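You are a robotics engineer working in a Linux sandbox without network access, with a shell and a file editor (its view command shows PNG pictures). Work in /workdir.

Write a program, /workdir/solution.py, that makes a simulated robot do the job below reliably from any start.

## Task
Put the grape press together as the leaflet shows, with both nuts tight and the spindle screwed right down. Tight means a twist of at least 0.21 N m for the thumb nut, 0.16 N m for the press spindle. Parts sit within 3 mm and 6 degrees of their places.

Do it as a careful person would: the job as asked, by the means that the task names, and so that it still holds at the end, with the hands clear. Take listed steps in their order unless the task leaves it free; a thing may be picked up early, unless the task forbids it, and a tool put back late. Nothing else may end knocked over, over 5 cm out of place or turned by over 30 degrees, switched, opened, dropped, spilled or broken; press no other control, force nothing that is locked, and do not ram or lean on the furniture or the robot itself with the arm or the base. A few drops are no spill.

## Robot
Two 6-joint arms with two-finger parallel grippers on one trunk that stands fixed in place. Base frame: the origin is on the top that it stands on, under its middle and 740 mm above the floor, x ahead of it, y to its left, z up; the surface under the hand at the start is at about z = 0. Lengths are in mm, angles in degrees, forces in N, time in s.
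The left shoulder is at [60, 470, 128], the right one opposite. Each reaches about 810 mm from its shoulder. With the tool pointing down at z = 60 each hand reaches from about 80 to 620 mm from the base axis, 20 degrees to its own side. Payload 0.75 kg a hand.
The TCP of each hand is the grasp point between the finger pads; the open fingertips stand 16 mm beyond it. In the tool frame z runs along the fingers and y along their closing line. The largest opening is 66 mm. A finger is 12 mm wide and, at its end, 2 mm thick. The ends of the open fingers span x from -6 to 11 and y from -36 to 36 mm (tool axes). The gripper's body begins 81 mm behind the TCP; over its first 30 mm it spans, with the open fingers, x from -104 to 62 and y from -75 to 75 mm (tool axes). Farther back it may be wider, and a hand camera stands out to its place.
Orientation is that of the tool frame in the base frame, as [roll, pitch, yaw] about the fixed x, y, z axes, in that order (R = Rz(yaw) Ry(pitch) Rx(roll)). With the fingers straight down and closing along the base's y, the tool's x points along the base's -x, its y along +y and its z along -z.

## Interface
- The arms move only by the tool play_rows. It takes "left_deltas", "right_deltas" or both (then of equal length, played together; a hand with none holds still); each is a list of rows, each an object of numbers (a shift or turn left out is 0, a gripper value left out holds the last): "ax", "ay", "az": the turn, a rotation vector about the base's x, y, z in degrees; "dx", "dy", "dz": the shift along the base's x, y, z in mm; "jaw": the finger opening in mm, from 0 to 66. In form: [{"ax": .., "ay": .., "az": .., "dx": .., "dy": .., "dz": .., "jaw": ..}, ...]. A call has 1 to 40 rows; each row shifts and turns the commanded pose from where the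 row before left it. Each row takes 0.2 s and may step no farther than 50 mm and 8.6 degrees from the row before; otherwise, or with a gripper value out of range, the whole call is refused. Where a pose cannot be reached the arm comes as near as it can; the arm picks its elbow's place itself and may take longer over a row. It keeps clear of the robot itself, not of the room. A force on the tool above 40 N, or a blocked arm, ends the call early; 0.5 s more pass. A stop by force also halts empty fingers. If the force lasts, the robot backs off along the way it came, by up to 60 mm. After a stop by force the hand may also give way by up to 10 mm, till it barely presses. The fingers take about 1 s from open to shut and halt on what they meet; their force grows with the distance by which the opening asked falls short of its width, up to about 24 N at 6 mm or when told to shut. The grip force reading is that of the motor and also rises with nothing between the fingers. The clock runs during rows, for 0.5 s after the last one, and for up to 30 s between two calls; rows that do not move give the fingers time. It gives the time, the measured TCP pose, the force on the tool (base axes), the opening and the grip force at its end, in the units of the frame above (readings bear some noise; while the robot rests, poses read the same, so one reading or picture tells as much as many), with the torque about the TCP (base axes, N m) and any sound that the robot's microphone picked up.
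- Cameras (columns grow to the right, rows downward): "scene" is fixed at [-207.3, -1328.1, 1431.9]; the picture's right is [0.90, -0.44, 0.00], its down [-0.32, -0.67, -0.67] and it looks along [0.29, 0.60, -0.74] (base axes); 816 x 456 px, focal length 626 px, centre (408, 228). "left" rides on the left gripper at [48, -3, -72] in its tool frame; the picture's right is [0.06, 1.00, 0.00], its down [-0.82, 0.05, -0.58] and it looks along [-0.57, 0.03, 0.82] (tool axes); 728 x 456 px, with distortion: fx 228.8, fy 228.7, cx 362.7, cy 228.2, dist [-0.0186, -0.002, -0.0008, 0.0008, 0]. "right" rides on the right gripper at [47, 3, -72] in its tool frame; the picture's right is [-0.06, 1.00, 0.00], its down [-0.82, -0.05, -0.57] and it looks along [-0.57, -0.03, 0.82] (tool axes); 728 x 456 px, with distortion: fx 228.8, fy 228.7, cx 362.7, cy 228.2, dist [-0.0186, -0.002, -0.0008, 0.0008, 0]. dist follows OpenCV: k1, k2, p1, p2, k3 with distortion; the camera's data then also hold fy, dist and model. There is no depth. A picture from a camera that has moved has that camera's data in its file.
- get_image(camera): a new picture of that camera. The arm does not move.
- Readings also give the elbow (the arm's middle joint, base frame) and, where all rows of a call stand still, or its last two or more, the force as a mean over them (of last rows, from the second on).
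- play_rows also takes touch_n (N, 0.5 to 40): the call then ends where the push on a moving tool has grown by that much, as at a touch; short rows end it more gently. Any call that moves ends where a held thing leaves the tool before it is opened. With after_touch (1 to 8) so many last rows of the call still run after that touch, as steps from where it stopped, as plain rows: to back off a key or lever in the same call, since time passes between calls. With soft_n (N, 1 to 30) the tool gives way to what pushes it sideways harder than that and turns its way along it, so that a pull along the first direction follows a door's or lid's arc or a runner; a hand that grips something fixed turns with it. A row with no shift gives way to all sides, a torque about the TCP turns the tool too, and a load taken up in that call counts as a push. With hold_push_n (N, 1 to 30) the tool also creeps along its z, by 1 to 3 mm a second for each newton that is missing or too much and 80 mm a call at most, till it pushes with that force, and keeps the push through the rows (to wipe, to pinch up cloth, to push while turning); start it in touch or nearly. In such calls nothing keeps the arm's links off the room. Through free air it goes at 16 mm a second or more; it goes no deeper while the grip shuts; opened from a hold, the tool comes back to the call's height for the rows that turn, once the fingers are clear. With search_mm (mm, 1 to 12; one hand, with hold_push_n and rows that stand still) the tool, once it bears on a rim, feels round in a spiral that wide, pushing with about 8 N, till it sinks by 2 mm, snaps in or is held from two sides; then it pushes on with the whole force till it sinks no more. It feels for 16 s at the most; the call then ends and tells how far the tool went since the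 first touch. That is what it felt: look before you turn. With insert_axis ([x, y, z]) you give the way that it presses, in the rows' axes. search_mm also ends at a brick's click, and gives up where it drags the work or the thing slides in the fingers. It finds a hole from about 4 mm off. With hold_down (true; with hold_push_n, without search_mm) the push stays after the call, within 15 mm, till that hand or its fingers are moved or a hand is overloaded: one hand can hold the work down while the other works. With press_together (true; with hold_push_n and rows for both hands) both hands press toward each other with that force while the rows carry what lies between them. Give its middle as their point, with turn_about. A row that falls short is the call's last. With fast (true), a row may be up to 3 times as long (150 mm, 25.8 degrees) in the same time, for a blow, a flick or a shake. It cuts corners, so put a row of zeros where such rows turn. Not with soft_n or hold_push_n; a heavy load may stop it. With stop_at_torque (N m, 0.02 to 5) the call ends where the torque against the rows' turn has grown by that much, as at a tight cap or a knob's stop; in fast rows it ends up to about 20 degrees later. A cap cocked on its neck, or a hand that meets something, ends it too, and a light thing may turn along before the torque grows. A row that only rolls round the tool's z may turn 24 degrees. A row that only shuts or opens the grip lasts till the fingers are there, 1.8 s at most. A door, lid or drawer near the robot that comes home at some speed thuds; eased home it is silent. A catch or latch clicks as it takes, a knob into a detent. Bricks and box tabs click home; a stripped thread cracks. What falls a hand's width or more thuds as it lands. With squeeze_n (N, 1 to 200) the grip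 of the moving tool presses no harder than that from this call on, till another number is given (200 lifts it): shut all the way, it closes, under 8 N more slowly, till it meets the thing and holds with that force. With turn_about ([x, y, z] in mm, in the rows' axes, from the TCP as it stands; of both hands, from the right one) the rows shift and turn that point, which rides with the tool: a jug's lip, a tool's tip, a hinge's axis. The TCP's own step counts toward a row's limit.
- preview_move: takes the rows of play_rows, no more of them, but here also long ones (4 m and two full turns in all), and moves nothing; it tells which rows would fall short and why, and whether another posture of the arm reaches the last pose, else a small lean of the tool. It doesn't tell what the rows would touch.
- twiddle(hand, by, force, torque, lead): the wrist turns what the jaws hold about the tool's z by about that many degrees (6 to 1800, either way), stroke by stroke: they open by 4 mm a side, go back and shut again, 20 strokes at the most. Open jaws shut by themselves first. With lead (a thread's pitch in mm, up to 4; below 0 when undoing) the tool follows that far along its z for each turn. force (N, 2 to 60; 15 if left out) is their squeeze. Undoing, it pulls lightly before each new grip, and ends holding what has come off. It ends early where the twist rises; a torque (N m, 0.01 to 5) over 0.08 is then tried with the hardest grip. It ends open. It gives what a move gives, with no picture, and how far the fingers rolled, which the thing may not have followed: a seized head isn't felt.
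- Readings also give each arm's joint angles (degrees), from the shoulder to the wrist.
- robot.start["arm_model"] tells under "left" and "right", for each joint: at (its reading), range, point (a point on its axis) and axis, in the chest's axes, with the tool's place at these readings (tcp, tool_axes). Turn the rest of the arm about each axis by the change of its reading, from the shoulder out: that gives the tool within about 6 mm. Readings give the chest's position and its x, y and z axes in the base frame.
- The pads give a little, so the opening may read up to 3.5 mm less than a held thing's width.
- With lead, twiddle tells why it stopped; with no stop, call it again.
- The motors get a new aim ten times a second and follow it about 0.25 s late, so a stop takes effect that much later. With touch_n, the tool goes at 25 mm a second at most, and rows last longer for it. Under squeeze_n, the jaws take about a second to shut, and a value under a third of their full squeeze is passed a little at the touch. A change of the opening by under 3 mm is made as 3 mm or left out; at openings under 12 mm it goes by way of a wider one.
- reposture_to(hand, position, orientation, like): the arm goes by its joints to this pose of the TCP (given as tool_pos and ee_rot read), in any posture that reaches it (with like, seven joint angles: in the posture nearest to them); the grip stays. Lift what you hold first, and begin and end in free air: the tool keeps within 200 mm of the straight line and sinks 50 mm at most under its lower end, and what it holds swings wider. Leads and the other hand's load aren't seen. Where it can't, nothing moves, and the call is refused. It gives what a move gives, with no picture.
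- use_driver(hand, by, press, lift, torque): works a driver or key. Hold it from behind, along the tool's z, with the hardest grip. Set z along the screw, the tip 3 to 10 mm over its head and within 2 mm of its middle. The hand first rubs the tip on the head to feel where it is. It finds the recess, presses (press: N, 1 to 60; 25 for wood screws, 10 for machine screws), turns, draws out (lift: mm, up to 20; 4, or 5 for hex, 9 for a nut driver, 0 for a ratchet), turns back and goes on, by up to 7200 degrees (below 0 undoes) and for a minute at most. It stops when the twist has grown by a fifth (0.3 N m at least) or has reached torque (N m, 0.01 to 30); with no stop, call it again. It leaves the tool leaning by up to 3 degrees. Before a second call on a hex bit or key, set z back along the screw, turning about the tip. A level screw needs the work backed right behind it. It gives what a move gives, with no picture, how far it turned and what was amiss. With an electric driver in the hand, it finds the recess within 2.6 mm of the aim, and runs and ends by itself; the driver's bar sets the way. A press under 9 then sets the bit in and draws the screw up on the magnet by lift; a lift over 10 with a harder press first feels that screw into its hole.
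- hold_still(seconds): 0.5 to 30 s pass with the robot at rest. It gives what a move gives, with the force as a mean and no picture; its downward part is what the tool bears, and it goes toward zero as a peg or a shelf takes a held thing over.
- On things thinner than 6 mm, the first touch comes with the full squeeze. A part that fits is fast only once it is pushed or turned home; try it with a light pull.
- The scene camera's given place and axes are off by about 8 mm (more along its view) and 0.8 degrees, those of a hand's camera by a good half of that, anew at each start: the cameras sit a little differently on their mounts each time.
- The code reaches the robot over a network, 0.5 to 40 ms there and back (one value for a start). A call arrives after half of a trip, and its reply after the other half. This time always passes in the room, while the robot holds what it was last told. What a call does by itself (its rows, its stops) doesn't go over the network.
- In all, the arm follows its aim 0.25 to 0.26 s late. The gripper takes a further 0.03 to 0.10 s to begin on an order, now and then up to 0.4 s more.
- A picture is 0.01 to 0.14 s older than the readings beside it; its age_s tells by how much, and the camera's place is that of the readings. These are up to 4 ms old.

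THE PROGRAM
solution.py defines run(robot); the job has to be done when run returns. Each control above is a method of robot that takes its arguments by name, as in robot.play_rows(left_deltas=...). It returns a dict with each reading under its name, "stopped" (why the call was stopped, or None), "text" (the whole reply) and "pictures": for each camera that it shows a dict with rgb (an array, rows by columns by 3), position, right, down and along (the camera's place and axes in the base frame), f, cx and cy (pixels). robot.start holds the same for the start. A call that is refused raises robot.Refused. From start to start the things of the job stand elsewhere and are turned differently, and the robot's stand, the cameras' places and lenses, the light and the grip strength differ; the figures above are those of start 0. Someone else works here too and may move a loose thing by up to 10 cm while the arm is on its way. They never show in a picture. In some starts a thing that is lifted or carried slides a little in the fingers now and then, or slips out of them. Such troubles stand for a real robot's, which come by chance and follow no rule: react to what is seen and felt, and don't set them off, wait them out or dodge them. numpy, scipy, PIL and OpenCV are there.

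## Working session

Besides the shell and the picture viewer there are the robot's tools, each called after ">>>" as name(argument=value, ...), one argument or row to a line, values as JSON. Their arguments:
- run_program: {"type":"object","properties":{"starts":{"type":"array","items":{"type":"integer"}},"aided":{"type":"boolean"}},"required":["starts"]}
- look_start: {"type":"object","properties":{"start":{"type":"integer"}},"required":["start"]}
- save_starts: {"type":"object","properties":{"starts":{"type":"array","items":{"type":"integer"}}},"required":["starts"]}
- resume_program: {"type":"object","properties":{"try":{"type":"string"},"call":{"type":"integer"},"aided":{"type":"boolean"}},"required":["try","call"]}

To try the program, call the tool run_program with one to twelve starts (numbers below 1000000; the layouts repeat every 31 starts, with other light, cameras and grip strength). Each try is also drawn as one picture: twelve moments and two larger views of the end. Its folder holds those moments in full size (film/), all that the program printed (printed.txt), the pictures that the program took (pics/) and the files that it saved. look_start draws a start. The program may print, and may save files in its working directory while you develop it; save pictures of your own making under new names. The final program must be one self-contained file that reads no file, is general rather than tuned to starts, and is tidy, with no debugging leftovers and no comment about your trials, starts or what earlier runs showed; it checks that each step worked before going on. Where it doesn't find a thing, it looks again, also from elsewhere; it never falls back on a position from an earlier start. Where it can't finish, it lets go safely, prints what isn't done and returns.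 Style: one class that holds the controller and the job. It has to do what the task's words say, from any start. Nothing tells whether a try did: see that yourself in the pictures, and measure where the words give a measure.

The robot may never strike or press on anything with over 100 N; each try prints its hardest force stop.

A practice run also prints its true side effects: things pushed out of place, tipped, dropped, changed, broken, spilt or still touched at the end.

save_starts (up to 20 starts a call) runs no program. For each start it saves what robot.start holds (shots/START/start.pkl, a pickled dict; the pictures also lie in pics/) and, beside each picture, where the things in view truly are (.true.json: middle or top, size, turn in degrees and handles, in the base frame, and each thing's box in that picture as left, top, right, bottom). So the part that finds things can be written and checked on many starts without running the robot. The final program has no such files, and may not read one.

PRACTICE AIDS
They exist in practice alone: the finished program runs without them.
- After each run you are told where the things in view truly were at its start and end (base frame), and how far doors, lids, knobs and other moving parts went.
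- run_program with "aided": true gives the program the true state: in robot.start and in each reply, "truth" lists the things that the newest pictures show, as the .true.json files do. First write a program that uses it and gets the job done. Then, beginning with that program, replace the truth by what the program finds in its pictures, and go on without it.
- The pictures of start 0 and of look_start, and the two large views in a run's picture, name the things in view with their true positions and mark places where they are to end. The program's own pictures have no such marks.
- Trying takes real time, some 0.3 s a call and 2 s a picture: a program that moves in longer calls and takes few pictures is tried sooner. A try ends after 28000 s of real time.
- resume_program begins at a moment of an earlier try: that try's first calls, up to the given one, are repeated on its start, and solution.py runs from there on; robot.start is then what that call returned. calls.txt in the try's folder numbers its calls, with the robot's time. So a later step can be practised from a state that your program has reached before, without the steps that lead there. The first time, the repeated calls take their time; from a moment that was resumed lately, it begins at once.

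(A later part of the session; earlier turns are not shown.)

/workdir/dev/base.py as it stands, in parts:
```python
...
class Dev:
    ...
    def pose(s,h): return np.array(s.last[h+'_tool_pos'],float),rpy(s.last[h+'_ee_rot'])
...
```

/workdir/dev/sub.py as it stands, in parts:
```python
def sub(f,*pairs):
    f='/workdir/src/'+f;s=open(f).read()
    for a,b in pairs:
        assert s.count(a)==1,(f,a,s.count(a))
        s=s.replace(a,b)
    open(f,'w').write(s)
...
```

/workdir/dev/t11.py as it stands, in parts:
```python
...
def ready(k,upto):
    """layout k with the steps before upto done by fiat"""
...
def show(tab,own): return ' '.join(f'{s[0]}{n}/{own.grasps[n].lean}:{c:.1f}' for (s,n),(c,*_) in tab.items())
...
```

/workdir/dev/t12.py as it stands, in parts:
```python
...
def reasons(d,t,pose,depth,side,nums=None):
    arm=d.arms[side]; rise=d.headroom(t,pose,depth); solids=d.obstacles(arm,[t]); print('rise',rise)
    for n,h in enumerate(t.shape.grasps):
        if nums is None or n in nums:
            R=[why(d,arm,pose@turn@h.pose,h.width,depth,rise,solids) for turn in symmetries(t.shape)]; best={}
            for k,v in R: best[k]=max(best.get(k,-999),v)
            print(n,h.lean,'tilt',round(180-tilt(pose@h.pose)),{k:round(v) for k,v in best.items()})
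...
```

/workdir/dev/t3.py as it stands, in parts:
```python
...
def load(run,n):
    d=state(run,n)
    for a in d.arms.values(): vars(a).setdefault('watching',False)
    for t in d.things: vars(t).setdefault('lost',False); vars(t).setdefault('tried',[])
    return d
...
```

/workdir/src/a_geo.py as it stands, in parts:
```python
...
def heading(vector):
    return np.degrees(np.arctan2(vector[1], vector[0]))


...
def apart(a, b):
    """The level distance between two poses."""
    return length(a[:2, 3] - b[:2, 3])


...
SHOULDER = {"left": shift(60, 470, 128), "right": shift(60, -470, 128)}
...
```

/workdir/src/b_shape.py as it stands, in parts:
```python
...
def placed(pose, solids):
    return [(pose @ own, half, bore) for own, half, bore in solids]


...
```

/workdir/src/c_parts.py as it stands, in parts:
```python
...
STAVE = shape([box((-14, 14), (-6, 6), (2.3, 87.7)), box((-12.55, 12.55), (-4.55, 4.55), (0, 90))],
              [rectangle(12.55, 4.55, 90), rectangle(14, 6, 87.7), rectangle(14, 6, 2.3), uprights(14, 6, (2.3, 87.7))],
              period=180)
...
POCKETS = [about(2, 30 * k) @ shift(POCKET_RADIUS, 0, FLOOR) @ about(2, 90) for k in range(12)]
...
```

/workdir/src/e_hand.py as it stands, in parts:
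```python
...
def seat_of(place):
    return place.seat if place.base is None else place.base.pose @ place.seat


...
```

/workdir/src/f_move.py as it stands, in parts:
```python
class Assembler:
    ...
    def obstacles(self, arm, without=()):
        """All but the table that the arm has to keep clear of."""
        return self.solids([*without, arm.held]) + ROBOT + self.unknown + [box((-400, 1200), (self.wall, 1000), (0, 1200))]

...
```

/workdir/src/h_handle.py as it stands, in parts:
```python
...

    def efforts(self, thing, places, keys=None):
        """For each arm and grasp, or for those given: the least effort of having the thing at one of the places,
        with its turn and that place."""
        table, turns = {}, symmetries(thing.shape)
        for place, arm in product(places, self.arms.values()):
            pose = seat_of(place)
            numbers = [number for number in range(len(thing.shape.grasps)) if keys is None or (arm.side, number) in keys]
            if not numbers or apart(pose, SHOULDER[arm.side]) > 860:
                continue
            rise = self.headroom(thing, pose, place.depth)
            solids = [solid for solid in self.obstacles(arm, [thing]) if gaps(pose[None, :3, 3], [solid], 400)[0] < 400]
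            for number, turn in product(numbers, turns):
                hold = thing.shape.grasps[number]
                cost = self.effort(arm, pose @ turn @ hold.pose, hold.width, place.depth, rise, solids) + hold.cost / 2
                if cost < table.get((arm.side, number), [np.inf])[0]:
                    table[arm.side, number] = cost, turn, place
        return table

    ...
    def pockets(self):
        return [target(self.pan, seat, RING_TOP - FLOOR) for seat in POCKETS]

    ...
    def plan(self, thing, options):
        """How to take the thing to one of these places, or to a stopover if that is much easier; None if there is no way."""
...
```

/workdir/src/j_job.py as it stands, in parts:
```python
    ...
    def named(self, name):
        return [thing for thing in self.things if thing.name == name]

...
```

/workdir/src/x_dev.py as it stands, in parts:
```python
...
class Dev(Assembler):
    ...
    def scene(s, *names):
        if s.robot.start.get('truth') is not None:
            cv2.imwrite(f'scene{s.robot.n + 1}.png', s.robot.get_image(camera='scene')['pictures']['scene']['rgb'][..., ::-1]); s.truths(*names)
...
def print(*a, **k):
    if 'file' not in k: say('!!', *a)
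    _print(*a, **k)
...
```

```bash
cd /workdir/src; cat i_screw.py j_job.py; cat s1.py; cat build.sh
```

```text
    # ------------------------------------------------------------ screwing

    def stance(self, thing):
        """The arm, the least leaning turn of its tool and the lean with which it can roll over the thing."""
        spot = carry(thing.pose, (0, 0, thing.shape.thread.grip))
        arms = sorted(self.arms.values(), key=lambda arm: apart(thing.pose, SHOULDER[arm.side]))
        for lean, arm, aside in product(range(0, 40, 2), arms, (0, 45, 90)):
            facing = heading(spot - SHOULDER[arm.side][:3, 3])
            turn = pointing(facing - aside * arm.outward, lean) @ about(2, -aside * arm.outward)
            postures = [self.posture(arm, shift(*spot) @ turn @ shift(*-TIPS) @ shift(z=-back))
                        for back in (0, thing.shape.thread.lift + 8)]
            if all(joints is not None for joints in postures) and postures[0][2] > 52 - lean / 2:
                return arm, turn, lean
        raise Setback(f"the {thing.name} is out of reach")

    def rolled(self, aim, angle, step=8.3):
        """Aims that turn the wrist alone to this angle."""
        return list(np.linspace(aim, np.r_[aim[:5], angle], int(abs(angle - aim[5]) / step) + 2)[1:])

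    def wrist_twist(self, arm):
        return np.dot(arm.torque, -links(arm.side, arm.joints)[2][:3, 2])

    def height_on_thread(self, thing):
        return (inverse(self.pan.pose) @ thing.pose)[2, 3] - thing.shape.thread.seat

    def gauge(self, arm, thing):
        """Sees how far down a thing is on its thread, and how it is turned."""
        view = self.view(self.snap(arm))
        self.observe(view, self.pan, 2)
        turns = (0, -15, 15, -35, 35, -60, 60, 90) if thing.shape.period else (0,)
        for turn in turns:
            result = best_fit(view, thing.shape, thing.pose @ about(2, turn), (0.5, 0.5, 3, 0.7, 0.7, 10), 5, self.solids([thing]), enough=0.6)
            if result.match > 0.45:
                change = twist(inverse(thing.pose) @ result.pose)
                thing.pose = thing.pose @ frame((0, 0, change[2]), (0, 0, change[5]))
                return
        raise Setback(f"the {thing.name} is not seen on its thread")

    def steady(self, arm, joints, slack):
        """Gets the fingertips to where these joints have them, in height to within slack; tells whether it did."""
        for _ in range(10):
            tips = carry(self.tool(arm), TIPS)
            off = tips - carry(self.tool(arm, joints), TIPS)
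            goal = self.spare_wrist(arm, joints, TIPS, 1.5)
            if length(off[:2]) < 2.8 and abs(joints[5] - arm.joints[5]) < 8:
                if abs(off[2]) < slack:
                    return True
                goal = arm.joints.copy()
                goal[2] += np.degrees(off[2] / length(tips[:2] - links(arm.side, goal)[0][:2, 3]))
            self.play(arm, [goal if joint_room(arm.side, goal) > 0 else joints], learn=True, rest=True)
        return False

    def take_turn(self, arm, thing, turn, first, look):
        """Lets go of a thing that is being screwed and gets ready for a new grip, with the wrist rolled back to about first."""
        thread = thing.shape.thread

        def joints(back):
            rolls = np.arange(first, first + max(thing.shape.period, 1), 2)
            roll = rolls[np.abs((turn @ about(2, rolls))[:, :3, 1] @ thing.pose[:3, 1]).argmin()]
            spot = carry(thing.pose, (0, 0, thread.grip - np.clip(self.height_on_thread(thing) / 2, 0, 2.5)))
            return self.reaching(arm, shift(*spot) @ turn @ about(2, roll) @ shift(*-TIPS) @ shift(z=-back), 4)

        if thread.lift:
            lifted = np.r_[joints(thread.lift)[:5], arm.joints[5]]
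            self.play(arm, list(np.linspace(arm.joints, lifted, 4)[1:]) + [lifted] + self.rolled(lifted, joints(0)[5]), jaw=thread.opening)
        else:
            self.send(arm, self.rolled(arm.aim, joints(0)[5]), jaw=thread.opening)
        if look:
            self.gauge(arm, thing)
        if thread.lift:
            self.steady(arm, joints(thread.lift), 6)
            self.glide(arm, joints(0), 8, rest=True)
        if not self.steady(arm, joints(0), thread.slack + np.clip(self.height_on_thread(thing) / 3, 0, 1.5)):
            raise Setback(f"the fingers did not get round the {thing.name}")

    def wind(self, arm, thing, angle, step, **options):
        """Grips the thing and turns it on till the wrist is at this angle; tells whether nothing stopped it."""
        before = arm.joints[5]
        ran = self.send(arm, self.rolled(arm.aim, angle, step), jaw=0, **options)
        if not self.holds(arm):
            raise Setback(f"the fingers slid off the {thing.name}")
        turned = arm.joints[5] - before
        thing.pose = thing.pose @ frame((0, 0, -turned / 360 * thing.shape.thread.pitch), (0, 0, -turned))
        return ran

    def tighten(self, arm, thing):
        """Turns on in small steps; tells whether the twist got high enough, or so high that the fingers slip."""
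        twists, thread = [0], thing.shape.thread
        for _ in range(6):
            self.wind(arm, thing, arm.aim[5] + 3.5, 2)
            twists.append(self.wrist_twist(arm))
            if twists[-1] > thread.tight + 0.16 or thread.tight + 0.07 < twists[-2] > twists[-1] - 0.02:
                return True
        return False

    def screw_down(self, thing):
        thread = thing.shape.thread
        arm, turn, lean = self.stance(thing)
        swing = 90 if thing.shape.period else 115 if lean < 10 else np.degrees(np.arcsin(0.16 / np.sin(np.radians(lean))))
        hold = inverse(thing.pose) @ shift(*carry(thing.pose, (0, 0, thread.grip))) @ turn @ shift(*-TIPS)
        self.inspect(arm, thing, thing.pose @ hold)
        self.approach(arm, thing, hold, thread.width)
        self.gauge(arm, thing)
        arm.width, middle, unseen = thread.width, arm.joints[5], np.inf
        if not thread.lift:
            self.glide(arm, self.reaching(arm, thing.pose @ hold, 4), 8, rest=True)
        for _ in range(int(thread.turns * 180 / swing) + 12):
            self.take_turn(arm, thing, turn, -swing - thing.shape.period / 6, look := unseen > 400)
            ran = self.wind(arm, thing, middle + swing, 8.3 if self.height_on_thread(thing) > 2.5 else 6, stop_at_torque=0.17 + lean / 600)
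            unseen = (0 if look else unseen) + 2 * swing
            if not ran:
                self.relax(arm)
                self.take_turn(arm, thing, turn, -10 - thing.shape.period / 2, True)
                thing.firm = self.height_on_thread(thing) < 2.5 and self.tighten(arm, thing)
                if thing.firm:
                    break
        self.relax(arm)
        self.set_jaw(arm, thread.opening)
        self.glide(arm, self.backed_off(arm, self.tool(arm), thing), 8)
        if not thing.firm:
            raise Setback(f"the {thing.name} does not screw down")

    # ------------------------------------------------------------ the job

    def stock_rack(self, rack):
        """Sees which of the rack's staves still stand in it; the others are lost."""
        view = self.view(self.look_at(self.nearest_arm(rack.pose), carry(rack.pose, (0, 0, 60)), 270))
        self.observe(view, rack)
        for stave in self.named("stave"):
            if stave.base is rack and not self.behold_member(view, stave, stave.pose):
                stave.base, stave.firm, stave.lost = None, False, True

    def search(self, thing):
        """Finds a thing again that was moved or has fallen."""
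        if thing is self.pan:
            return self.find_pan_again()
        if thing.base is not None and thing.base is not self.pan and not thing.lost:
            self.search(thing.base)
            return self.stock_rack(thing.base)
        members = [member for member in self.things if member.base is thing]
        looks = looks_of(thing.shape)
        if members:
            looks = [at_rest(joined([(member.shape, inverse(thing.pose) @ member.pose) for member in [thing] + members]),
                             np.eye(4), 360, thing.shape.patch)]
        arm, thing.lost = self.nearest_arm(thing.pose), True
        shots = []
        for swing in (0, 65, -65):
            with suppress(Setback):
                shots.append(self.look_at(arm, (*thing.pose[:2, 3], 20), 330, swing=swing, lean=10))
        own, pose = self.find(arm, looks, [shots], [thing] + members)
        if own is None and shots and not members:
            own, pose = self.find_stray(thing, shots)
        if own is None:
            own, pose = self.find(arm, looks, self.surveys(arm), [thing] + members)
        if own is None:
            raise Setback(f"the {thing.name} was not found")
        turn = min(symmetries(thing.shape), key=lambda turn: length(twist(inverse(thing.pose) @ pose @ own.rest @ turn)[3:]))
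        self.relocate(thing, pose @ own.rest @ turn)
        thing.base, thing.rest, thing.lost = None, own.rest @ turn, False

    def rise(self, arm):
        """Takes the hand out of a tight spot."""
        if self.clearance(arm, arm.joints, self.obstacles(arm)) < 12:
            self.relax(arm)
            tool = self.tool(arm)
            for way in (50, 35, 20):
                if (joints := self.posture(arm, shift(z=way) @ tool if arm.held else tool @ shift(z=-way), 8)) is not None:
                    self.glide(arm, joints, 8)
                    break

    def set_aside(self, arm):
        """Puts down what the hand holds."""
        thing, options = arm.held, []
        thing.pose = self.tool(arm) @ arm.grip
        for place in self.resting_places(thing, [arm.side])[:15]:
            rise, solids = self.headroom(thing, seat_of(place), place.depth), self.obstacles(arm)
            for turn in symmetries(thing.shape):
                effort = self.effort(arm, seat_of(place) @ inverse(arm.grip @ turn), arm.width, place.depth, rise, solids)
                options.append((effort + len(options) / 50, place, turn))
        cost, place, turn = min(options, key=lambda option: option[0], default=(np.inf, None, None))
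        if cost == np.inf:
            raise Setback(f"there is no place to put the {thing.name} down")
        arm.grip, arm.first_grip = arm.grip @ turn, arm.first_grip @ turn
        self.put(arm, place)

    def recover(self):
        """After a setback: frees the hands and finds what is lost."""
        for arm in self.arms.values():
            arm.watching = False
            if arm.held and not self.holds(arm):
                arm.held.pose, arm.held.lost, arm.held = self.tool(arm) @ arm.grip, True, None
            self.rise(arm)
        for arm in self.arms.values():
            if arm.held:
                self.set_aside(arm)
        for thing in self.things:
            if thing.lost:
                self.search(thing)

    def get_bearings(self):
        """Clears the hands from the middle, takes pictures of the table, and calibrates the arms on the pan."""
        for arm in self.arms.values():
            self.take_aim(arm)
            self.play(arm, np.linspace(arm.joints, arm.joints + (0, -7, 0, 0, 4, 0), 4)[1:])
        for arm in self.arms.values():
            arm.shots = self.survey(arm, 330)
        self.calibrate([shot for arm in self.arms.values() for shot in arm.shots])
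        leaflets = self.candidates([shot for arm in self.arms.values() for shot in arm.shots[2:]], LEAFLET, self.solids(), 20)
        self.wall = max(self.wall, left_edge(map(self.view, self.arms["left"].shots)) + 30)
        self.unknown[0] = box((100, 800), (-700, 700), (0, 100))
        if leaflets and leaflets[0].match > 0.6:
            self.add("leaflet", LEAFLET, leaflets[0].pose)
            del self.unknown[1]

    def take_stock(self):
        """Finds the next of the things on the table. The block is only in the way, and need not be found."""
        side, name, own = self.wanted[0]
        arm = self.arms[side]
        outlooks = chain((arm.shots, self.other(arm).shots), self.surveys(arm))
        look, pose = self.find(arm, [FULL_RACK] if own is RACK else looks_of(own), outlooks)
        if look is not None:
            thing = self.add(name, own, pose @ look.rest)
            thing.rest, self.wall = look.rest, max(self.wall, carry(pose, look.edges[:, :3])[:, 1].max() + 45)
            for slot in SLOTS if own is RACK else ():
                self.add("stave", STAVE, pose @ slot, thing)
        elif own is not BLOCK:
            raise Setback(f"the {name} was not found")
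        del self.wanted[0]
        if not self.wanted:
            del self.unknown[0]

    def named(self, name):
        return [thing for thing in self.things if thing.name == name]

    def find_pan_again(self):
        old, arm = level(self.pan.pose), self.nearest_arm(self.pan.pose)
        for swing, distance in ((0, 320), (40, 380), (-40, 420)):
            view = self.view(self.look_at(arm, carry(old, (0, 0, RING_TOP)), distance, swing=swing, lean=10))
            guesses = [shift(*guess[:2, 3] - old[:2, 3]) @ old @ about(2, turn)
                       for guess in likely_places(view, PAN, 1) + [old] for turn in (0, -8, 8, -15, 15)]
            result = max((best_fit(view, PAN, guess, (10, 10, 3, 1, 1, 8), 4, self.solids([self.pan])) for guess in guesses), key=merit)
            if merit(result) > 0.55:
                self.pan.lost = False
                return self.relocate(self.pan, result.pose @ about(2, right_way_round([view], result.pose)))
        raise Setback("the pan was not seen again")

    def bring(self, thing, options):
        """Picks the thing up for one of these places, by way of stopovers if need be; gives the plan."""
        for _ in range(3):
            if (plan := self.plan(thing, options)) is None:
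                break
            self.pick(plan)
            if plan.place.base is self.pan:
                return plan
            self.put(plan.arm, plan.place)
        raise Setback(f"no grasp takes the {thing.name} to its place")

    def finish(self, plan, slack=3.5):
        """Puts the held part in its place and makes sure that it sits there, in doubt by looks from other sides."""
        arm, thing, place = plan.arm, plan.thing, plan.place

        def sits():
            off = inverse(seat_of(place)) @ thing.pose
            return seen and length(off[:3, 3]) < slack and tilt(off) < slack + 1

        self.put(arm, place)
        seen = self.inspect(arm, thing, self.tool(arm))
        for looker, swing in ((arm, 50), (self.other(arm), 0), (arm, -50)):
            if sits():
                break
            with suppress(Setback):
                view = self.view(self.look_at(looker, carry(seat_of(place), (0, 0, 50)), 230, swing=swing, lean=25))
                seen |= bool(self.observe(view, self.pan, 8, 10)) and self.behold_member(view, thing, seat_of(place))
        if not sits():
            thing.base, thing.lost = None, True
            raise Setback(f"the {thing.name} does not sit in its place")
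        thing.pose, thing.firm = seat_of(place), thing.shape.thread is None

    def fit_part(self, name, seat, depth):
        self.finish(self.bring(self.named(name)[0], [target(self.pan, seat, depth)]))

    def next_stave(self):
        """The plan for the stave that had best go in next: a stray one, else that for the hardest pocket."""
        racked = [stave for stave in self.unfitted("stave") if stave.base is not None and stave.base is not self.pan]
        for stave in (stave for stave in self.unfitted("stave") if all(stave is not other for other in racked)):
            if plan := self.plan(stave, self.vacant(stave, self.pockets())):
                return plan
        if not racked:
            return None
        tables = [self.efforts(racked[0], [pocket]) for pocket in self.vacant(racked[0], self.pockets())]
        plans = [[self.pair(stave, picks, places) for places in tables] for stave in racked for picks in [self.picks(stave)]]
        matches = zip(*linear_sum_assignment([[plan.cost if plan else 40 for plan in row] for row in plans]))
        if chosen := [plans[row][column] for row, column in matches if plans[row][column]]:
            return max(chosen, key=lambda plan: 2 * plan.placing + apart(seat_of(plan.place), SHOULDER[plan.arm.side]) / 60
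                       - 1.5 * plan.arm.parked + 6 * (abs(plan.place.seat[1, 3]) < 1))
        return next(filter(None, (self.stopover(stave, self.picks(stave), places) for stave in racked for places in tables)), None)

    def fit_stave(self, _):
        if (plan := self.next_stave()) is None:
            raise Setback("no grasp takes a stave to a pocket")
        self.pick(plan)
        if plan.place.base is self.pan:
            self.finish(plan)
        else:
            self.put(plan.arm, plan.place)

    def fit_screw(self, name, holes, top):
        """Screws down the part that is on its thread; if none is, sets one on."""
        thing = max(self.unfitted(name), key=lambda thing: thing.base is self.pan)
        if thing.base is self.pan:
            return self.screw_down(thing)
        start, yaws = thing.shape.thread.start, range(0, thing.shape.period or 1, 15)
        options = [target(self.pan, shift(x, 0, start) @ about(2, yaw), top - start) for x, yaw in product(holes, yaws)]
        self.finish(self.bring(thing, self.vacant(thing, options)), 6)

    def unfitted(self, name):
        return [thing for thing in self.named(name) if not (thing.base is self.pan and thing.firm)]

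    def persist(self, left, step, *details):
        """Repeats a step till nothing is left for it to do, and recovers from its setbacks."""
        setbacks, shaken = 0, False
        while (before := left()) or shaken:
            try:
                if shaken:
                    self.recover()
                shaken = False
                if before:
                    step(*details)
                setbacks *= left() >= before
            except (Setback, self.robot.Refused) as setback:
                print(f"Setback: {setback}.")
                setbacks, shaken = setbacks + 1, True
                if setbacks > MOST_SETBACKS:
                    raise

    def steps(self):
        """The leaflet's steps: the parts' name, how they are fitted and where."""
        return (("drain board", self.fit_part, shift(z=FLOOR), RING_TOP - FLOOR),
                ("stave", self.fit_stave),
                ("hoop", self.fit_part, shift(z=HOOP_SEAT) @ about(2, 15), 14),
                ("pressing plate", self.fit_part, shift(z=PLATE_SEAT), HOOP_SEAT + 18 - PLATE_SEAT),
                ("beam", self.fit_part, shift(z=BEAM_SEAT), STUD_TOP - BEAM_SEAT),
                ("thumb nut", self.fit_screw, (-POST_RADIUS, POST_RADIUS), STUD_TOP),
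                ("spindle", self.fit_screw, (0,), BEAM_SEAT + 28))

    def prepare(self):
        self.persist(lambda: self.pan is None, self.get_bearings)
        self.persist(lambda: len(self.wanted), self.take_stock)

    def assemble(self, steps):
        for name, step, *details in steps:
            self.persist(lambda: len(self.unfitted(name)), step, name, *details)

    def stand_down(self, arm):
        """Lets go of what the hand may still hold, on a free spot or else on what is below, and takes the hand clear."""
        arm.watching = False
        with suppress(Setback, self.robot.Refused):
            self.rise(arm)
            if arm.held and self.holds(arm):
                self.set_aside(arm)
        with suppress(Setback, self.robot.Refused):
            if arm.held and self.holds(arm):
                self.sense(self.robot.play_rows(**{f"{arm.side}_deltas": [{"dz": -10}] * 40}, touch_n=18))
                arm.aim, arm.sure = arm.joints.copy(), False
                self.release(arm)
            arm.held = None
            self.park(arm)

    def do_job(self):
        try:
            self.prepare()
            self.assemble(self.steps())
        except (Setback, self.robot.Refused):
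            print("Giving up.")
        finally:
            for arm in sorted(self.arms.values(), key=lambda arm: arm.parked):
                self.stand_down(arm)
            undone = [name for name, *_ in self.steps() if self.unfitted(name) or not self.named(name)]
            print(f"Not fitted: {', '.join(undone)}." if undone else "The press is put together.")
MOST_SETBACKS = 5
def script(d):
    if not STATE: d.prepare(); d.mark('stock')
    CUR.n = 1
    d.assemble(d.steps())
    for a in sorted(d.arms.values(), key=lambda arm: arm.parked): d.stand_down(a)
    d.scene('pan', 'stave', 'hoop', 'plate', 'bar', 'drain')
#!/bin/bash
# build.sh script.py [run_dir call]  -> development solution.py
cd /workdir/src
cat [a-j]_*.py x_dev.py > ../solution.py
if [ -n "$2" ]; then python -c "
import zlib,base64;print('RESUME=$3;STATE=',repr(base64.b64encode(zlib.compress(open('/workdir/runs/$2/state$3.pkl','rb').read())).decode()))" >> ../solution.py; else echo "RESUME=0;STATE=None" >> ../solution.py; fi
cat $1 >> ../solution.py; python -m py_compile ../solution.py
```

```bash
cd /workdir; cat src/x_dev.py; cat dev/mock.py; cat dev/t3.py dev/t11.py dev/t12.py; cat dev/sm.py
```

```text
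# ======== development harness
import pickle, time, traceback, sys, base64, zlib, io, os
np.set_printoptions(linewidth=200, suppress=True, precision=1)
LOG = open('log.txt', 'w')
def say(*a): print(*a, file=LOG, flush=True)
TRACE = open('trace.txt', 'w')
class Rec:
    def __init__(s, r, n=0): s.r = r; s.start = r.start; s.Refused = r.Refused; s.n = n; s.last = r.start; s.truth = {}
    def __getattr__(s, n):
        def f(**k):
            s.n += 1
            try: o = getattr(s.r, n)(**k)
            except s.r.Refused as e: say(s.n, n, 'REFUSED', e); raise
            if n != 'get_image':
                s.last = o; h = k.get('hand') or ('left' if 'left_deltas' in k else 'right'); rows = k.get(h + '_deltas', [])
                print(s.n, n[:5], h[0], len(rows), 'd', np.array([sum(r.get(a, 0) for r in rows) for a in ('dx', 'dy', 'dz', 'ax', 'ay', 'az')]), 'p', np.array(o[h + '_tool_pos']), 'q', np.delete(o[h + '_joint angles'], 2), 'F', o[h + '_force'], 'T', o[h + '_ft_torque'], 'g', o[h + '_finger_gap'], o[h + '_finger_force'], 'STOP' * bool(o.get('stopped')), file=TRACE, flush=True)
                notes = [l for l in o['text'].split('\n') if not l.startswith(('left_', 'right_', 'time', 'chest', 'truth'))]
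                if o.get('stopped') or n != 'play_rows' or any(w in o['text'] for w in ('reach', 'sound', 'hear')): say(s.n, n, (o.get('stopped') or '')[:90], '|', ' '.join(x for x in notes if 'joints allow' not in x)[:300])
            else: s.truth = o.get('truth')
            return o
        return f
SHAPES = {k: v for k, v in globals().items() if isinstance(v, Record) and hasattr(v, 'solids')}
class Pk(pickle.Pickler):
    def persistent_id(s, o): return next((k for k, v in SHAPES.items() if v is o), None)
class Up(pickle.Unpickler):
    def persistent_load(s, k): return SHAPES[k]
_best_fit = best_fit; FITS = []; CUR = Record(n=0)
def best_fit(view, own, guess, spread, tries, *a, **k):
    r = _best_fit(view, own, guess, spread, tries, *a, **k)
    name = next((k for k, v in SHAPES.items() if v is own), 'group')
    if r.pose is not None:
        FITS.append((view.n, own.edges[::1] if name == 'group' else None, name, view.pose, r.pose, r.match, guess))
        if CUR.n: say('    fit', view.n, name, f'{r.match:.2f}/{r.share:.2f}', 'd', twist(inverse(guess) @ r.pose), 'at', r.pose[:3, 3])
    elif CUR.n: say('    fit', view.n, name, 'none')
    return r
class Dev(Assembler):
    def snap(s, arm):
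        shot = super().snap(arm); shot.n = s.robot.n; p = shot.picture
        cv2.imwrite(f'v{shot.n}.png', p['rgb'][..., ::-1]); META[shot.n] = dict(pic={k: v for k, v in p.items() if k != 'rgb'}, side=arm.side, joints=shot.joints, gap=shot.gap, truth=s.robot.truth, grip=arm.grip if arm.held else None)
        return shot
    def view(s, shot):
        v = super().view(shot); v.n = shot.n
        if shot.n in META: META[shot.n].update(camera=v.pose, tool=s.tool(shot.arm, shot.joints))
        return v
    def send(s, arm, aims, **k):
        q0, a0 = arm.joints.copy(), arm.aim.copy(); ok = super().send(arm, aims, **k); r = s.robot.last
        JOINTS.append(dict(n=s.robot.n, side=arm.side, q0=q0, a0=a0, aims=np.array(aims), a=arm.aim.copy(), q=arm.joints.copy(), ok=ok, held=arm.held and arm.held.name, F=r[arm.side + '_force'], T=r[arm.side + '_ft_torque'], opt=k)); return ok
    def mark(s, tag):
        for a in s.arms.values(): a.shots = []
        pickle.dump((META, FITS), open('meta.pkl', 'wb'))
        b = io.BytesIO(); Pk(b).dump({k: v for k, v in vars(s).items() if k != 'robot'}); open(f'state{s.robot.n}.pkl', 'wb').write(b.getvalue())
        say(f'== {tag} call {s.robot.n} t={s.robot.last.get("time", 0):.0f} cpu={time.process_time():.0f}')
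    def pick(s, p):
        say(s.robot.n, 'pick', p.thing.name, p.arm.side, 'at', p.thing.pose[:3, 3], 'w', p.width, 'tilt', round(180 - tilt(p.thing.pose @ p.hold)), 'cost', round(p.cost, 1), 'to', seat_of(p.place)[:3, 3])
        super().pick(p); say(s.robot.n, '  gap', p.arm.gap)
    def sight(s, arm, base):
        r = super().sight(arm, base); t = arm.held
        say(s.robot.n, '  sight', r, 'grip change', twist(shift(*-PAD) @ arm.grip @ inverse(arm.first_grip) @ shift(*PAD)), 'on base', twist(inverse(base.pose) @ t.pose) if base else '', 'tilt', round(tilt(t.pose), 1)); s.truths(t.name.split()[-1], 'pan'); return r
    def truths(s, *names):
        for o in s.robot.truth or []:
            if any(n in o['name'] for n in names): say('      truth', {k: v for k, v in o.items() if k not in ('box', 'size')})
    def line_up(s, arm, j):
        n = s.robot.n; g = super().line_up(arm, j); d = arm.joints.copy(); d[1] = g[1]
        say(s.robot.n, '  line_up', s.robot.n - n, 'calls; miss', (s.tool(arm, d) @ arm.grip - s.tool(arm, g) @ arm.grip)[:3, 3], 'ang', twist(s.tool(arm) @ inverse(s.tool(arm, j)))[3:], 'lead', (arm.lead - LEAD).ravel()); return g
    def height_over(s, arm, p):
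        h = super().height_over(arm, p); say(s.robot.n, f'  height {h:.1f} of {p.depth} off', (s.tool(arm) @ arm.grip - seat_of(p))[:2, 3], 'F', s.robot.last[arm.side + '_force'], 'gap', arm.gap); return h
    def recover(s):
        say(s.robot.n, 'RECOVER'); s.mark('trouble'); s.scene()
        super().recover(); s.mark('recovered')
    def scene(s, *names):
        if s.robot.start.get('truth') is not None:
            cv2.imwrite(f'scene{s.robot.n + 1}.png', s.robot.get_image(camera='scene')['pictures']['scene']['rgb'][..., ::-1]); s.truths(*names)
    def where(s, arm, tag=''):
        r = s.robot.last; P = inverse(s.pan.pose) @ s.tool(arm) @ arm.grip
        say(s.robot.n, tag, 'at', P[:3, 3], 'tilt', round(tilt(P), 1), 'roll', round(arm.joints[5], 1), 'F', r[arm.side + '_force'], 'T', r[arm.side + '_ft_torque'], 'g', arm.gap, r[arm.side + '_finger_force'], 'sound' if 'sound' in r['text'] else '')
    def wind(s, arm, thing, *a, **k):
        q = arm.joints[5]; ran = super().wind(arm, thing, *a, **k); r = s.robot.last; P = inverse(s.pan.pose) @ s.tool(arm) @ shift(z=16)
        say(s.robot.n, f'  wind {q:.0f}>{arm.joints[5]:.0f} {ran} twist {s.wrist_twist(arm):.2f} tips', P[:3, 3], 'F', r[arm.side + '_force'], 'T', r[arm.side + '_ft_torque'], 'g', arm.gap); return ran
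    def gauge(s, arm, thing):
        p = thing.pose; super().gauge(arm, thing); say(s.robot.n, '  gauge', (inverse(s.pan.pose) @ thing.pose)[:3, 3], 'change', twist(inverse(p) @ thing.pose)[[2, 5]])
    def stance(s, thing):
        r = super().stance(thing); say(s.robot.n, 'stance', r[0].side, r[2]); return r
    def screw_down(s, t):
        s.mark('on ' + t.name); super().screw_down(t); s.mark(t.name); s.scene('pan')
    def finish(s, p, *a):
        super().finish(p, *a); s.mark(p.thing.name)
META = {}; JOINTS = []
_print = print
def print(*a, **k):
    if 'file' not in k: say('!!', *a)
    _print(*a, **k)
def run(robot):
    d = Dev.__new__(Dev) if STATE else Dev(Rec(robot, RESUME))
    try:
        if STATE:
            vars(d).update(Up(io.BytesIO(zlib.decompress(base64.b64decode(STATE)))).load()); d.robot = Rec(robot, RESUME); CUR.n = 1; vars(d).setdefault('wall', max(590, d.pan.pose[1, 3] + 675))
            for a in d.arms.values(): a.lead = LEAD.copy(); vars(a).setdefault('watching', False); vars(a).setdefault('shots', [])
            for t in d.things: vars(t).setdefault('lost', False); vars(t).setdefault('tried', [])
            if 'left_tool_pos' in robot.start: d.sense(robot.start)
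        script(d)
    except Exception as e:
        say(traceback.format_exc()); print('FAILED', d.robot.n, repr(e))
    finally:
        pickle.dump((META, FITS), open('meta.pkl', 'wb')); pickle.dump(JOINTS, open('joints.pkl', 'wb')); d.mark('end')
"""kinematic mock: mock.py layout... (planning only)"""
from t3 import *
import traceback
np.set_printoptions(precision=0,suppress=True,linewidth=200)
class Rob:
    class Refused(Exception): pass
class Mock(Assembler):
    def take_aim(s,arm): arm.sure=True; arm.aim=arm.joints.copy()
    def send(s,arm,aims,jaw=None,**o):
        if jaw is not None: s.set_jaw(arm,jaw)
        if len(aims): arm.joints=np.array(aims[-1]); arm.aim=arm.joints.copy()
        return True
    def play(s,arm,path,learn=False,rest=False,**o):
        if min(joint_room(arm.side,np.array(path)))<-3 and joint_room(arm.side,arm.joints)>-1: s.note(f'<limit {min(joint_room(arm.side,np.array(path))):.0f}>')
        return s.send(arm,path,**o)
    def note(s,t): s.log.append(t)
    def relax(s,arm): pass
    def set_jaw(s,arm,o,**k): arm.gap=o if o else arm.width-1
    def snap(s,arm): return None
    def view(s,shot): return None
    def observe(s,*a,**k): return True
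    def behold_member(s,*a): return True
    def last_look(s,*a): return True
    def gauge(s,*a): pass
    def tighten(s,*a): return True
    def search(s,thing): s.note('<search>'); thing.lost=False
    def sight(s,arm,base): arm.held.pose=s.tool(arm)@arm.grip; return True
    def wind(s,arm,thing,*a,**k):
        super().wind(arm,thing,*a,**k); return s.height_on_thread(thing)>0
    def pick(s,p):
        s.note(f'{p.thing.name[:3]}.{p.arm.side[0]}{p.width}/{180-tilt(p.thing.pose@p.turn@p.hold):.0f}:{p.cost:.0f}'+('' if p.place.base is s.pan else '>')); super().pick(p)
    def stance(s,t):
        r=super().stance(t); s.note(f'S{r[0].side[0]}{r[2]}'); return r
    def recover(s): s.note('!!'); super().recover()
def layout(k):
    run={0:'030_start0',1:'023_start1',2:'039_start2',3:'039_start3'}.get(k,f'040_start{k}')
    if k==0: run='022_start0'
    D=glob.glob(f'/workdir/runs/{run}')[0]; st=sorted(int(f.split('state')[1][:-4]) for f in glob.glob(D+'/state*.pkl'))[0]
    d=load(run,st); d.__class__=Mock; d.robot=Rob(); d.log=[]; d.wanted=[]
    def put(name,own,pose):
        d.things[:]=[t for t in d.things if t.name!=name]; t=d.add(name,own,pose@looks_of(own)[0].rest); t.rest=looks_of(own)[0].rest
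    if k==4: put('spindle',SPINDLE,shift(110,-305)@about(2,-164)); put('drain board',DRAIN,shift(549,-232))
    if k==12: put('spindle',SPINDLE,shift(272,-559)@about(2,-109))
    if k==11: put('leaflet',LEAFLET,shift(606,112))
    d.unknown=[]; d.wall=max(590,d.pan.pose[1,3]+675)
    return d
def play(d,steps=None):
    t=time.time()
    try: d.assemble(steps or d.steps()); [d.park(a) for a in d.arms.values()]; r='OK'
    except Exception as e: r='FAILED '+repr(e)+(traceback.format_exc() if not isinstance(e,Setback) else '')
    return f'{r} {time.time()-t:.0f}s '+' '.join(d.log)
import full; full.MOST_SETBACKS=2
if __name__=='__main__':
    for k in map(int,sys.argv[1:]): print(k,play(layout(k)),flush=True)
from full import *
def load(run,n):
    d=state(run,n)
    for a in d.arms.values(): vars(a).setdefault('watching',False)
    for t in d.things: vars(t).setdefault('lost',False); vars(t).setdefault('tried',[])
    return d
if __name__=='__main__':
    d=load('030_start0',658)
    print([(t.name,t.firm,t.base is d.pan) for t in d.things if t.name!='stave'])
    sp = d.named('spindle')[0]; sp.pose = sp.pose @ shift(z=2); sp.rest = SPINDLE_REST
    t=time.time()
    pk=d.picks(sp); place=target(d.pan, shift(z=139.5), 38.5); pl=d.places(sp,place)
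    p=d.pair(sp,pk,pl,place) or d.stopover(sp,pk,pl,place); print(p and (p.arm.side,p.cost,seat_of(p.place)[:3,3]), time.time()-t)
    d=load('023_start0',82) if os.path.exists('/workdir/runs/023_start0/state82.pkl') else load('022_start0',82)
    t=time.time();p=d.next_stave();print(p.arm.side,p.cost,p.key,time.time()-t)
from mock import *
def ready(k,upto):
    """layout k with the steps before upto done by fiat"""
    d=layout(k)
    def fit(t,seat): t.base,t.firm,t.pose,t.rest=d.pan,True,d.pan.pose@seat,np.eye(4)
    for name,step,*det in d.steps():
        if name==upto: break
        if name=='stave':
            for t,p in zip(d.named(name),POCKETS): fit(t,p)
        elif name=='thumb nut':
            for t,x in zip(d.named(name),det[0]): fit(t,shift(x,0,NUT_SEAT))
        else: fit(d.named(name)[0],det[0])
    return d
def show(tab,own): return ' '.join(f'{s[0]}{n}/{own.grasps[n].lean}:{c:.1f}' for (s,n),(c,*_) in tab.items())
if __name__=='__main__':
  for k,name,seat,depth in ((6,'spindle',shift(z=139.5),38.5),(11,'spindle',shift(z=139.5),38.5),(5,'thumb nut',shift(-115,0,177.5),10.5),(12,'beam',shift(z=150),38),(2,'thumb nut',shift(115,0,177.5),10.5)):
    d=ready(k,name); place=target(d.pan,seat,depth)
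    for t in d.named(name):
        print(k,name,t.pose[:3,3],'->',seat_of(place)[:3,3],[round(apart(seat_of(place),S)) for S in SHOULDER.values()]); print('  picks',show(d.picks(t),t.shape)); print('  places',show(d.places(t,place),t.shape)); print('  rests',len(d.resting_places(t,['left'])),len(d.resting_places(t,['right'])),len(d.resting_places(t,['left','right'])))
from t11 import *
from collections import Counter
def why(d,arm,tool,width,depth,rise,solids):
    poses=[tool,shift(z=depth+8)@tool,tool@shift(z=-30),shift(z=rise)@tool]; P=[]
    for i,(pose,give) in enumerate(zip(poses,(0,0,4,(rise-depth)/7))):
        P.append(d.posture(arm,pose,give))
        if P[-1] is None:
            q=solve(arm.side,pose); j=np.minimum(q-JOINT_LOW[arm.side],JOINT_HIGH[arm.side]-q); return f'p{i}j{j.argmin()}', j.min()
    balls=hand_balls(width+8); poses=np.array(poses+[tool@shift(z=-15),shift(z=rise/2)@tool])
    r=[room(poses,balls,solids,table=False).min(),room(tool,balls[balls[:,2]<-20],[]),room(links(arm.side,np.array(P))[0],FOREARM_BALLS,solids).min()-8,room(tool,balls,[])+1.5]
    return ['hand','table','forearm','tips'][np.argmin(r)] if min(r)<1.5 else 'OK', min(r)
def reasons(d,t,pose,depth,side,nums=None):
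    arm=d.arms[side]; rise=d.headroom(t,pose,depth); solids=d.obstacles(arm,[t]); print('rise',rise)
    for n,h in enumerate(t.shape.grasps):
        if nums is None or n in nums:
            R=[why(d,arm,pose@turn@h.pose,h.width,depth,rise,solids) for turn in symmetries(t.shape)]; best={}
            for k,v in R: best[k]=max(best.get(k,-999),v)
            print(n,h.lean,'tilt',round(180-tilt(pose@h.pose)),{k:round(v) for k,v in best.items()})
if __name__=='__main__':
    d=ready(6,'spindle'); t=d.named('spindle')[0]; print(len(symmetries(SPINDLE)))
    reasons(d,t,d.pan.pose@shift(z=139.5),38.5,'right',(3,4,11,12,19,20,27,28,35,36))
"""sm.py run : one line per part"""
import sys,re,glob
for r in sys.argv[1:]:
    print('#',r); cur=''; n0=0
    for l in open(glob.glob(f'/workdir/runs/{r}*')[0]+'/log.txt'):
        w=l.split()
        if len(w)>2 and w[1]=='pick':
            m=re.search(r'pick (.*?) (left|right) at.* w (\d+) tilt (\d+) cost ([\d.]+)',l); cur+=f' [{m[1][:5]} {m[2][0]} w{m[3]} t{m[4]} c{m[5]}]'
        elif len(w)>2 and w[1]=='height': cur+=' '+w[2]
        elif len(w)>2 and w[1]=='line_up': cur+=f' L{w[2]}'
        elif len(w)>2 and w[1]=='sight' and w[2]=='False': cur+=' blind'
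        elif len(w)>2 and w[1]=='stance': cur+=f' stance {w[2]} {w[3]}'
        elif len(w)>2 and w[1]=='wind':
            a,b=map(float,w[2].split('>')); cur+= f' tw{w[5]}' if b-a<9 else '' if w[3]=='True' else ' stop'
        elif len(w)>2 and w[1]=='gauge': cur+=' g'+l.split(']')[0].split()[-1]
        elif l.startswith('!!'): cur+=' !!'+l[3:].strip().replace('Setback: ','')
        elif 'stopped' in l and 'torque' not in l and l[0].isdigit(): cur+=f' <{w[0]} '+l.split('):')[-1][:40].strip()+'>'
        elif l.startswith('=='):
            n=int(re.search(r'call (\d+)',l)[1])
            if w[1] not in('trouble','recovered','on'): print(f'{n:4d} +{n-n0:3d} {w[1]:6s} {w[-2]} {w[-1]}',cur[:420]); cur=''; n0=n
```

```bash
cd /workdir/dev; cat full.py | head -30; export OMP_NUM_THREADS=1; (python mock.py 0 3 > ../tmp/m03.txt 2>&1 &); cat > t13.py <<'E'
from t12 import *
d=ready(7,'hoop'); st=d.named('stave')
print(d.pan.pose[:3,3],heading(d.pan.pose[:,0]))
for k in range(12):
    t=st[k]; tab=d.efforts(t,[d.pockets()[k]])
    print(k,seat_of(d.pockets()[k])[:2,3],show(tab,STAVE))
    if not tab: reasons(d,t,seat_of(d.pockets()[k]),14,'right')
E
python t13.py; sleep 45; cat ../tmp/m03.txt
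```

```text
import sys,pickle,glob,time,io,os
os.chdir('/workdir/tmp')
src=''.join(open(f).read() for f in sorted(glob.glob('/workdir/src/[a-j]_*.py')))
exec(compile(src,'src','exec'))
_lib=open('/workdir/dev/lib.py').read(); sys.path.insert(0,'/workdir/dev'); exec(_lib[_lib.index('from mont'):])
SHAPES={k:v for k,v in globals().items() if isinstance(v,Record) and hasattr(v,'solids')}
class Up(pickle.Unpickler):
    def persistent_load(s,k): return SHAPES[k]
def state(run,n):
    d=Assembler.__new__(Assembler); vars(d).update(Up(open(glob.glob(f'/workdir/runs/{run}*/state{n}.pkl')[0],'rb')).load()); return d
[ 429. -103.    0.] 87.07900476303432
0 [432. -32.] l3/30:5.5 l4/42:6.2 l6/-24:7.7 l23/60:7.0 r3/30:4.3 r4/42:5.7 r6/-24:4.4
1 [396. -40.] r0/0:2.9 r1/10:0.9 r2/20:2.2 r3/30:3.2 r4/42:5.4 r5/-12:2.8 r6/-24:4.0 r8/0:1.4 r9/10:1.2
2 [369. -64.] l23/60:8.7 l25/-60:8.8 r1/10:0.8 r2/20:1.9 r3/30:2.8 r4/42:6.1 r8/0:1.6 r9/10:1.0
3 [358. -99.] l3/30:3.7 l6/-24:6.1 r0/0:0.5 r1/10:1.0 r2/20:2.4 r3/30:3.5 r5/-12:2.2 r6/-24:4.0 r8/0:0.9 r9/10:1.3
4 [ 366. -135.] l4/42:4.8 r0/0:0.6 r1/10:1.5 r2/20:2.7 r3/30:3.7 r4/42:5.7 r5/-12:2.4 r6/-24:3.6 r8/0:1.1 r9/10:1.7 r23/60:8.5 r25/-60:8.6
5 [ 390. -162.] r0/0:1.9 r1/10:1.3 r2/20:2.7 r3/30:3.7 r4/42:5.7 r5/-12:2.6 r6/-24:3.9 r8/0:1.1 r9/10:1.6
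6 [ 425. -173.] r3/30:4.3 r4/42:5.7 r6/-24:4.5 r23/60:7.2
7 [ 461. -165.] r0/0:1.4 r1/10:2.5 r5/-12:2.7 r8/0:0.9 r9/10:2.8 r23/60:6.9 r25/-60:6.8
8 [ 488. -141.] r0/0:0.7 r8/0:1.2 r9/10:3.1
9 [ 499. -106.] r1/10:1.5 r2/20:2.4 r3/30:3.5 r5/-12:2.9 r6/-24:3.9 r9/10:1.9
10 [491. -70.] r3/30:5.3 r4/42:6.1 r6/-24:6.3
11 [467. -43.] 
rise 100.0
0 0 tilt 0 {'p0j2': -13, 'p0j3': -60}
1 10 tilt 10 {'p0j2': -13, 'p0j3': -49}
2 20 tilt 20 {'p0j2': -12, 'p0j1': -38}
3 30 tilt 30 {'p0j2': -13, 'p1j2': -13, 'p0j1': -37}
4 42 tilt 42 {'p0j2': -13, 'hand': -12, 'p0j1': -34}
5 -12 tilt 12 {'p0j2': -13, 'p0j3': -47}
6 -24 tilt 24 {'p1j2': -13, 'p0j2': -13, 'p0j1': -38}
7 -36 tilt 36 {'hand': -9, 'p0j2': -13, 'p0j1': -35}
8 0 tilt 0 {'p0j2': -13, 'p0j3': -60}
9 10 tilt 10 {'p0j2': -13, 'p0j3': -49}
10 0 tilt 0 {'p0j2': -13, 'p0j3': -60}
11 10 tilt 10 {'p0j2': -13, 'hand': -2, 'p0j3': -58}
12 20 tilt 20 {'p0j2': -13, 'hand': -1, 'p0j3': -55}
13 30 tilt 30 {'p0j2': -13, 'hand': -1, 'p0j3': -53}
14 42 tilt 42 {'p0j4': -21, 'hand': -1, 'p0j3': -48}
15 -12 tilt 12 {'hand': -2, 'p0j2': -13, 'p0j3': -57}
16 -24 tilt 24 {'hand': -2, 'p0j2': -13, 'p0j3': -54}
17 -36 tilt 36 {'hand': -1, 'p0j4': -16, 'p0j3': -51}
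18 48 tilt 48 {'p0j2': -13, 'hand': -15, 'p0j1': -33}
19 60 tilt 60 {'p0j2': -13, 'hand': -7, 'p0j1': -30}
20 -48 tilt 48 {'hand': -11, 'p0j2': -13, 'p0j1': -32}
21 -60 tilt 60 {'hand': -6, 'p0j2': -13, 'p0j1': -29}
22 48 tilt 48 {'p0j4': -25, 'hand': -6, 'p0j3': -45}
23 60 tilt 60 {'p0j4': -34, 'hand': -30, 'p0j3': -46}
24 -48 tilt 48 {'hand': -19, 'p0j4': -25, 'p0j3': -46}
25 -60 tilt 60 {'hand': -28, 'p0j4': -33, 'p0j3': -46}
0 OK 40s dra.r17/2:0 sta.l12/30:6 sta.l12/30:3 sta.r28/10:3 sta.l12/30:2 sta.r12/30:5 sta.r12/0:3 sta.r12/20:4 sta.r12/0:1 sta.r12/10:4 sta.r12/10:2 sta.r12/0:1 sta.r12/0:2 hoo.l19/30:5 pre.r34/1:0 bea.l32/29:10> bea.r32/12:4 thu.l30/19:2 Sr16 thu.l30/24:7> thu.r30/10:3 Sr0 spi.r9/26:7> spi.r9/24:5 Sr0
```

```bash
cd /workdir/dev; cat sub.py; python - <<'E'
from sub import *
sub('/workdir/src/h_handle.py',
('def efforts(self, thing, places, keys=None):','def efforts(self, thing, places, keys=None, crowd=()):'),
('with its turn and that place."""','with its turn and that place. The crowd are solids that are only thought to be there."""'),
('for solid in self.obstacles(arm, [thing]) if gaps','for solid in [*self.obstacles(arm, [thing]), *crowd] if gaps'))
sub('/workdir/src/j_job.py',
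('''    def next_stave(self):''','''    def urgency(self, plan):
        """How much sooner than others a pocket should be filled: it may be hard now, or get so once the others are full."""
        crowd = [solid for seat in POCKETS if seat is not plan.place.seat for solid in placed(self.pan.pose @ seat, STAVE.solids)]
        later = min((cost for cost, *_ in self.efforts(plan.thing, [plan.place], crowd=crowd).values()), default=20)
        return (2 * max(plan.placing, later) + 6 * (abs(plan.place.seat[1, 3]) < 1)
                + apart(seat_of(plan.place), SHOULDER[plan.arm.side]) / 60 - 1.5 * plan.arm.parked)

    def next_stave(self):'''),
('''key=lambda plan: 2 * plan.placing + apart(seat_of(plan.place), SHOULDER[plan.arm.side]) / 60
                       - 1.5 * plan.arm.parked + 6 * (abs(plan.place.seat[1, 3]) < 1))''','key=self.urgency)'))
E
cat ../tmp/m03.txt; export OMP_NUM_THREADS=1; python mock.py 7; ls ../shots | tr '\n' ' '; ls ../shots/0 ../shots/0/pics; python - <<'E'
import json,glob
for k in range(16):
    f=glob.glob(f'/workdir/shots/{k}/**/*scene.true.json',recursive=True)
    if not f: continue
    T=json.load(open(f[0]))
    if k==0: print(json.dumps(T)[:900])
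E
```

```text
def sub(f,*pairs):
    f='/workdir/src/'+f;s=open(f).read()
    for a,b in pairs:
        assert s.count(a)==1,(f,a,s.count(a))
        s=s.replace(a,b)
    open(f,'w').write(s)
def cut(f,start,end,new):
    f='/workdir/src/'+f;s=open(f).read()
    assert s.count(start)==1,(start,s.count(start))
    a=s.index(start);b=s.index(end,a+1) if end else len(s)
    open(f,'w').write(s[:a]+new+s[b:])
0 OK 40s dra.r17/2:0 sta.l12/30:6 sta.l12/30:3 sta.r28/10:3 sta.l12/30:2 sta.r12/30:5 sta.r12/0:3 sta.r12/20:4 sta.r12/0:1 sta.r12/10:4 sta.r12/10:2 sta.r12/0:1 sta.r12/0:2 hoo.l19/30:5 pre.r34/1:0 bea.l32/29:10> bea.r32/12:4 thu.l30/19:2 Sr16 thu.l30/24:7> thu.r30/10:3 Sr0 spi.r9/26:7> spi.r9/24:5 Sr0
3 OK 37s dra.r17/12:2 sta.l28/10:3 sta.l28/10:4 sta.r12/10:2 sta.r12/0:2 sta.r12/20:1 sta.r12/10:1 sta.r12/0:1 sta.l12/20:2 sta.l12/10:2 sta.l12/10:1 sta.l12/0:1 sta.l12/0:1 hoo.l19/1:2 pre.r34/20:2 bea.l32/1:0 thu.l30/10:1 Sl10 thu.l30/23:5 Sl0 spi.r9/39:10> spi.r9/38:2 Sl0
Setback: no grasp takes a stave to a pocket.
Setback: no grasp takes a stave to a pocket.
Setback: no grasp takes a stave to a pocket.
7 FAILED RuntimeError('no grasp takes a stave to a pocket') 22s dra.r17/1:0 sta.r28/10:3 sta.r28/10:4 sta.l12/30:3 sta.r28/20:3 sta.r12/20:3 sta.r12/0:2 sta.r12/0:1 sta.r12/10:3 sta.r12/10:3 sta.r12/10:2 sta.r12/0:1 !! !!
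0 1 10 11 12 13 14 15 2 3 4 5 6 7 8 9 ../shots/0:
pics
start.pkl

../shots/0/pics:
000_left.json
000_left.png
000_left.true.json
000_right.json
000_right.png
000_right.true.json
000_scene.json
000_scene.png
000_scene.true.json
{"time_s": 0.0, "things": [{"name": "grape press pan", "centre": [370.0, -117.0, 94.0], "size": [262.0, 222.0, 188.0], "yaw": -95.0, "tilt": 0, "foot_top_z": [0.0, 188.0], "box": [374, 138, 441, 232]}, {"name": "drain board", "centre": [478.0, -384.0, 17.0], "size": [113.0, 113.0, 34.0], "yaw": 18.0, "tilt": 0, "foot_top_z": [0.0, 34.0], "box": [460, 236, 499, 269]}, {"name": "oak stave", "centre": [191.0, 150.0, 51.0], "size": [28.0, 12.0, 90.0], "yaw": -55.0, "tilt": 0, "foot_top_z": [6.0, 96.0], "box": [313, 148, 325, 168]}, {"name": "oak stave", "centre": [218.0, 112.0, 51.0], "size": [28.0, 12.0, 90.0], "yaw": -55.0, "tilt": 0, "foot_top_z": [6.0, 96.0], "box": [325, 152, 337, 173]}, {"name": "oak stave", "centre": [244.0, 75.0, 51.0], "size": [28.0, 12.0, 90.0], "yaw": -55.0, "tilt": 0, "foot_top_z": [6.0, 96.0], "box": [337, 157, 349, 177]}, {"name": "oak stave", "centre": [235.0,Traceback (most recent call last):
  File "<stdin>", line 2, in <module>
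  File "/workdir/dev/sub.py", line 2, in sub
    f='/workdir/src/'+f;s=open(f).read()
                          ~~~~^^^
FileNotFoundError: [Errno 2] No such file or directory: '/workdir/src//workdir/src/h_handle.py'
```

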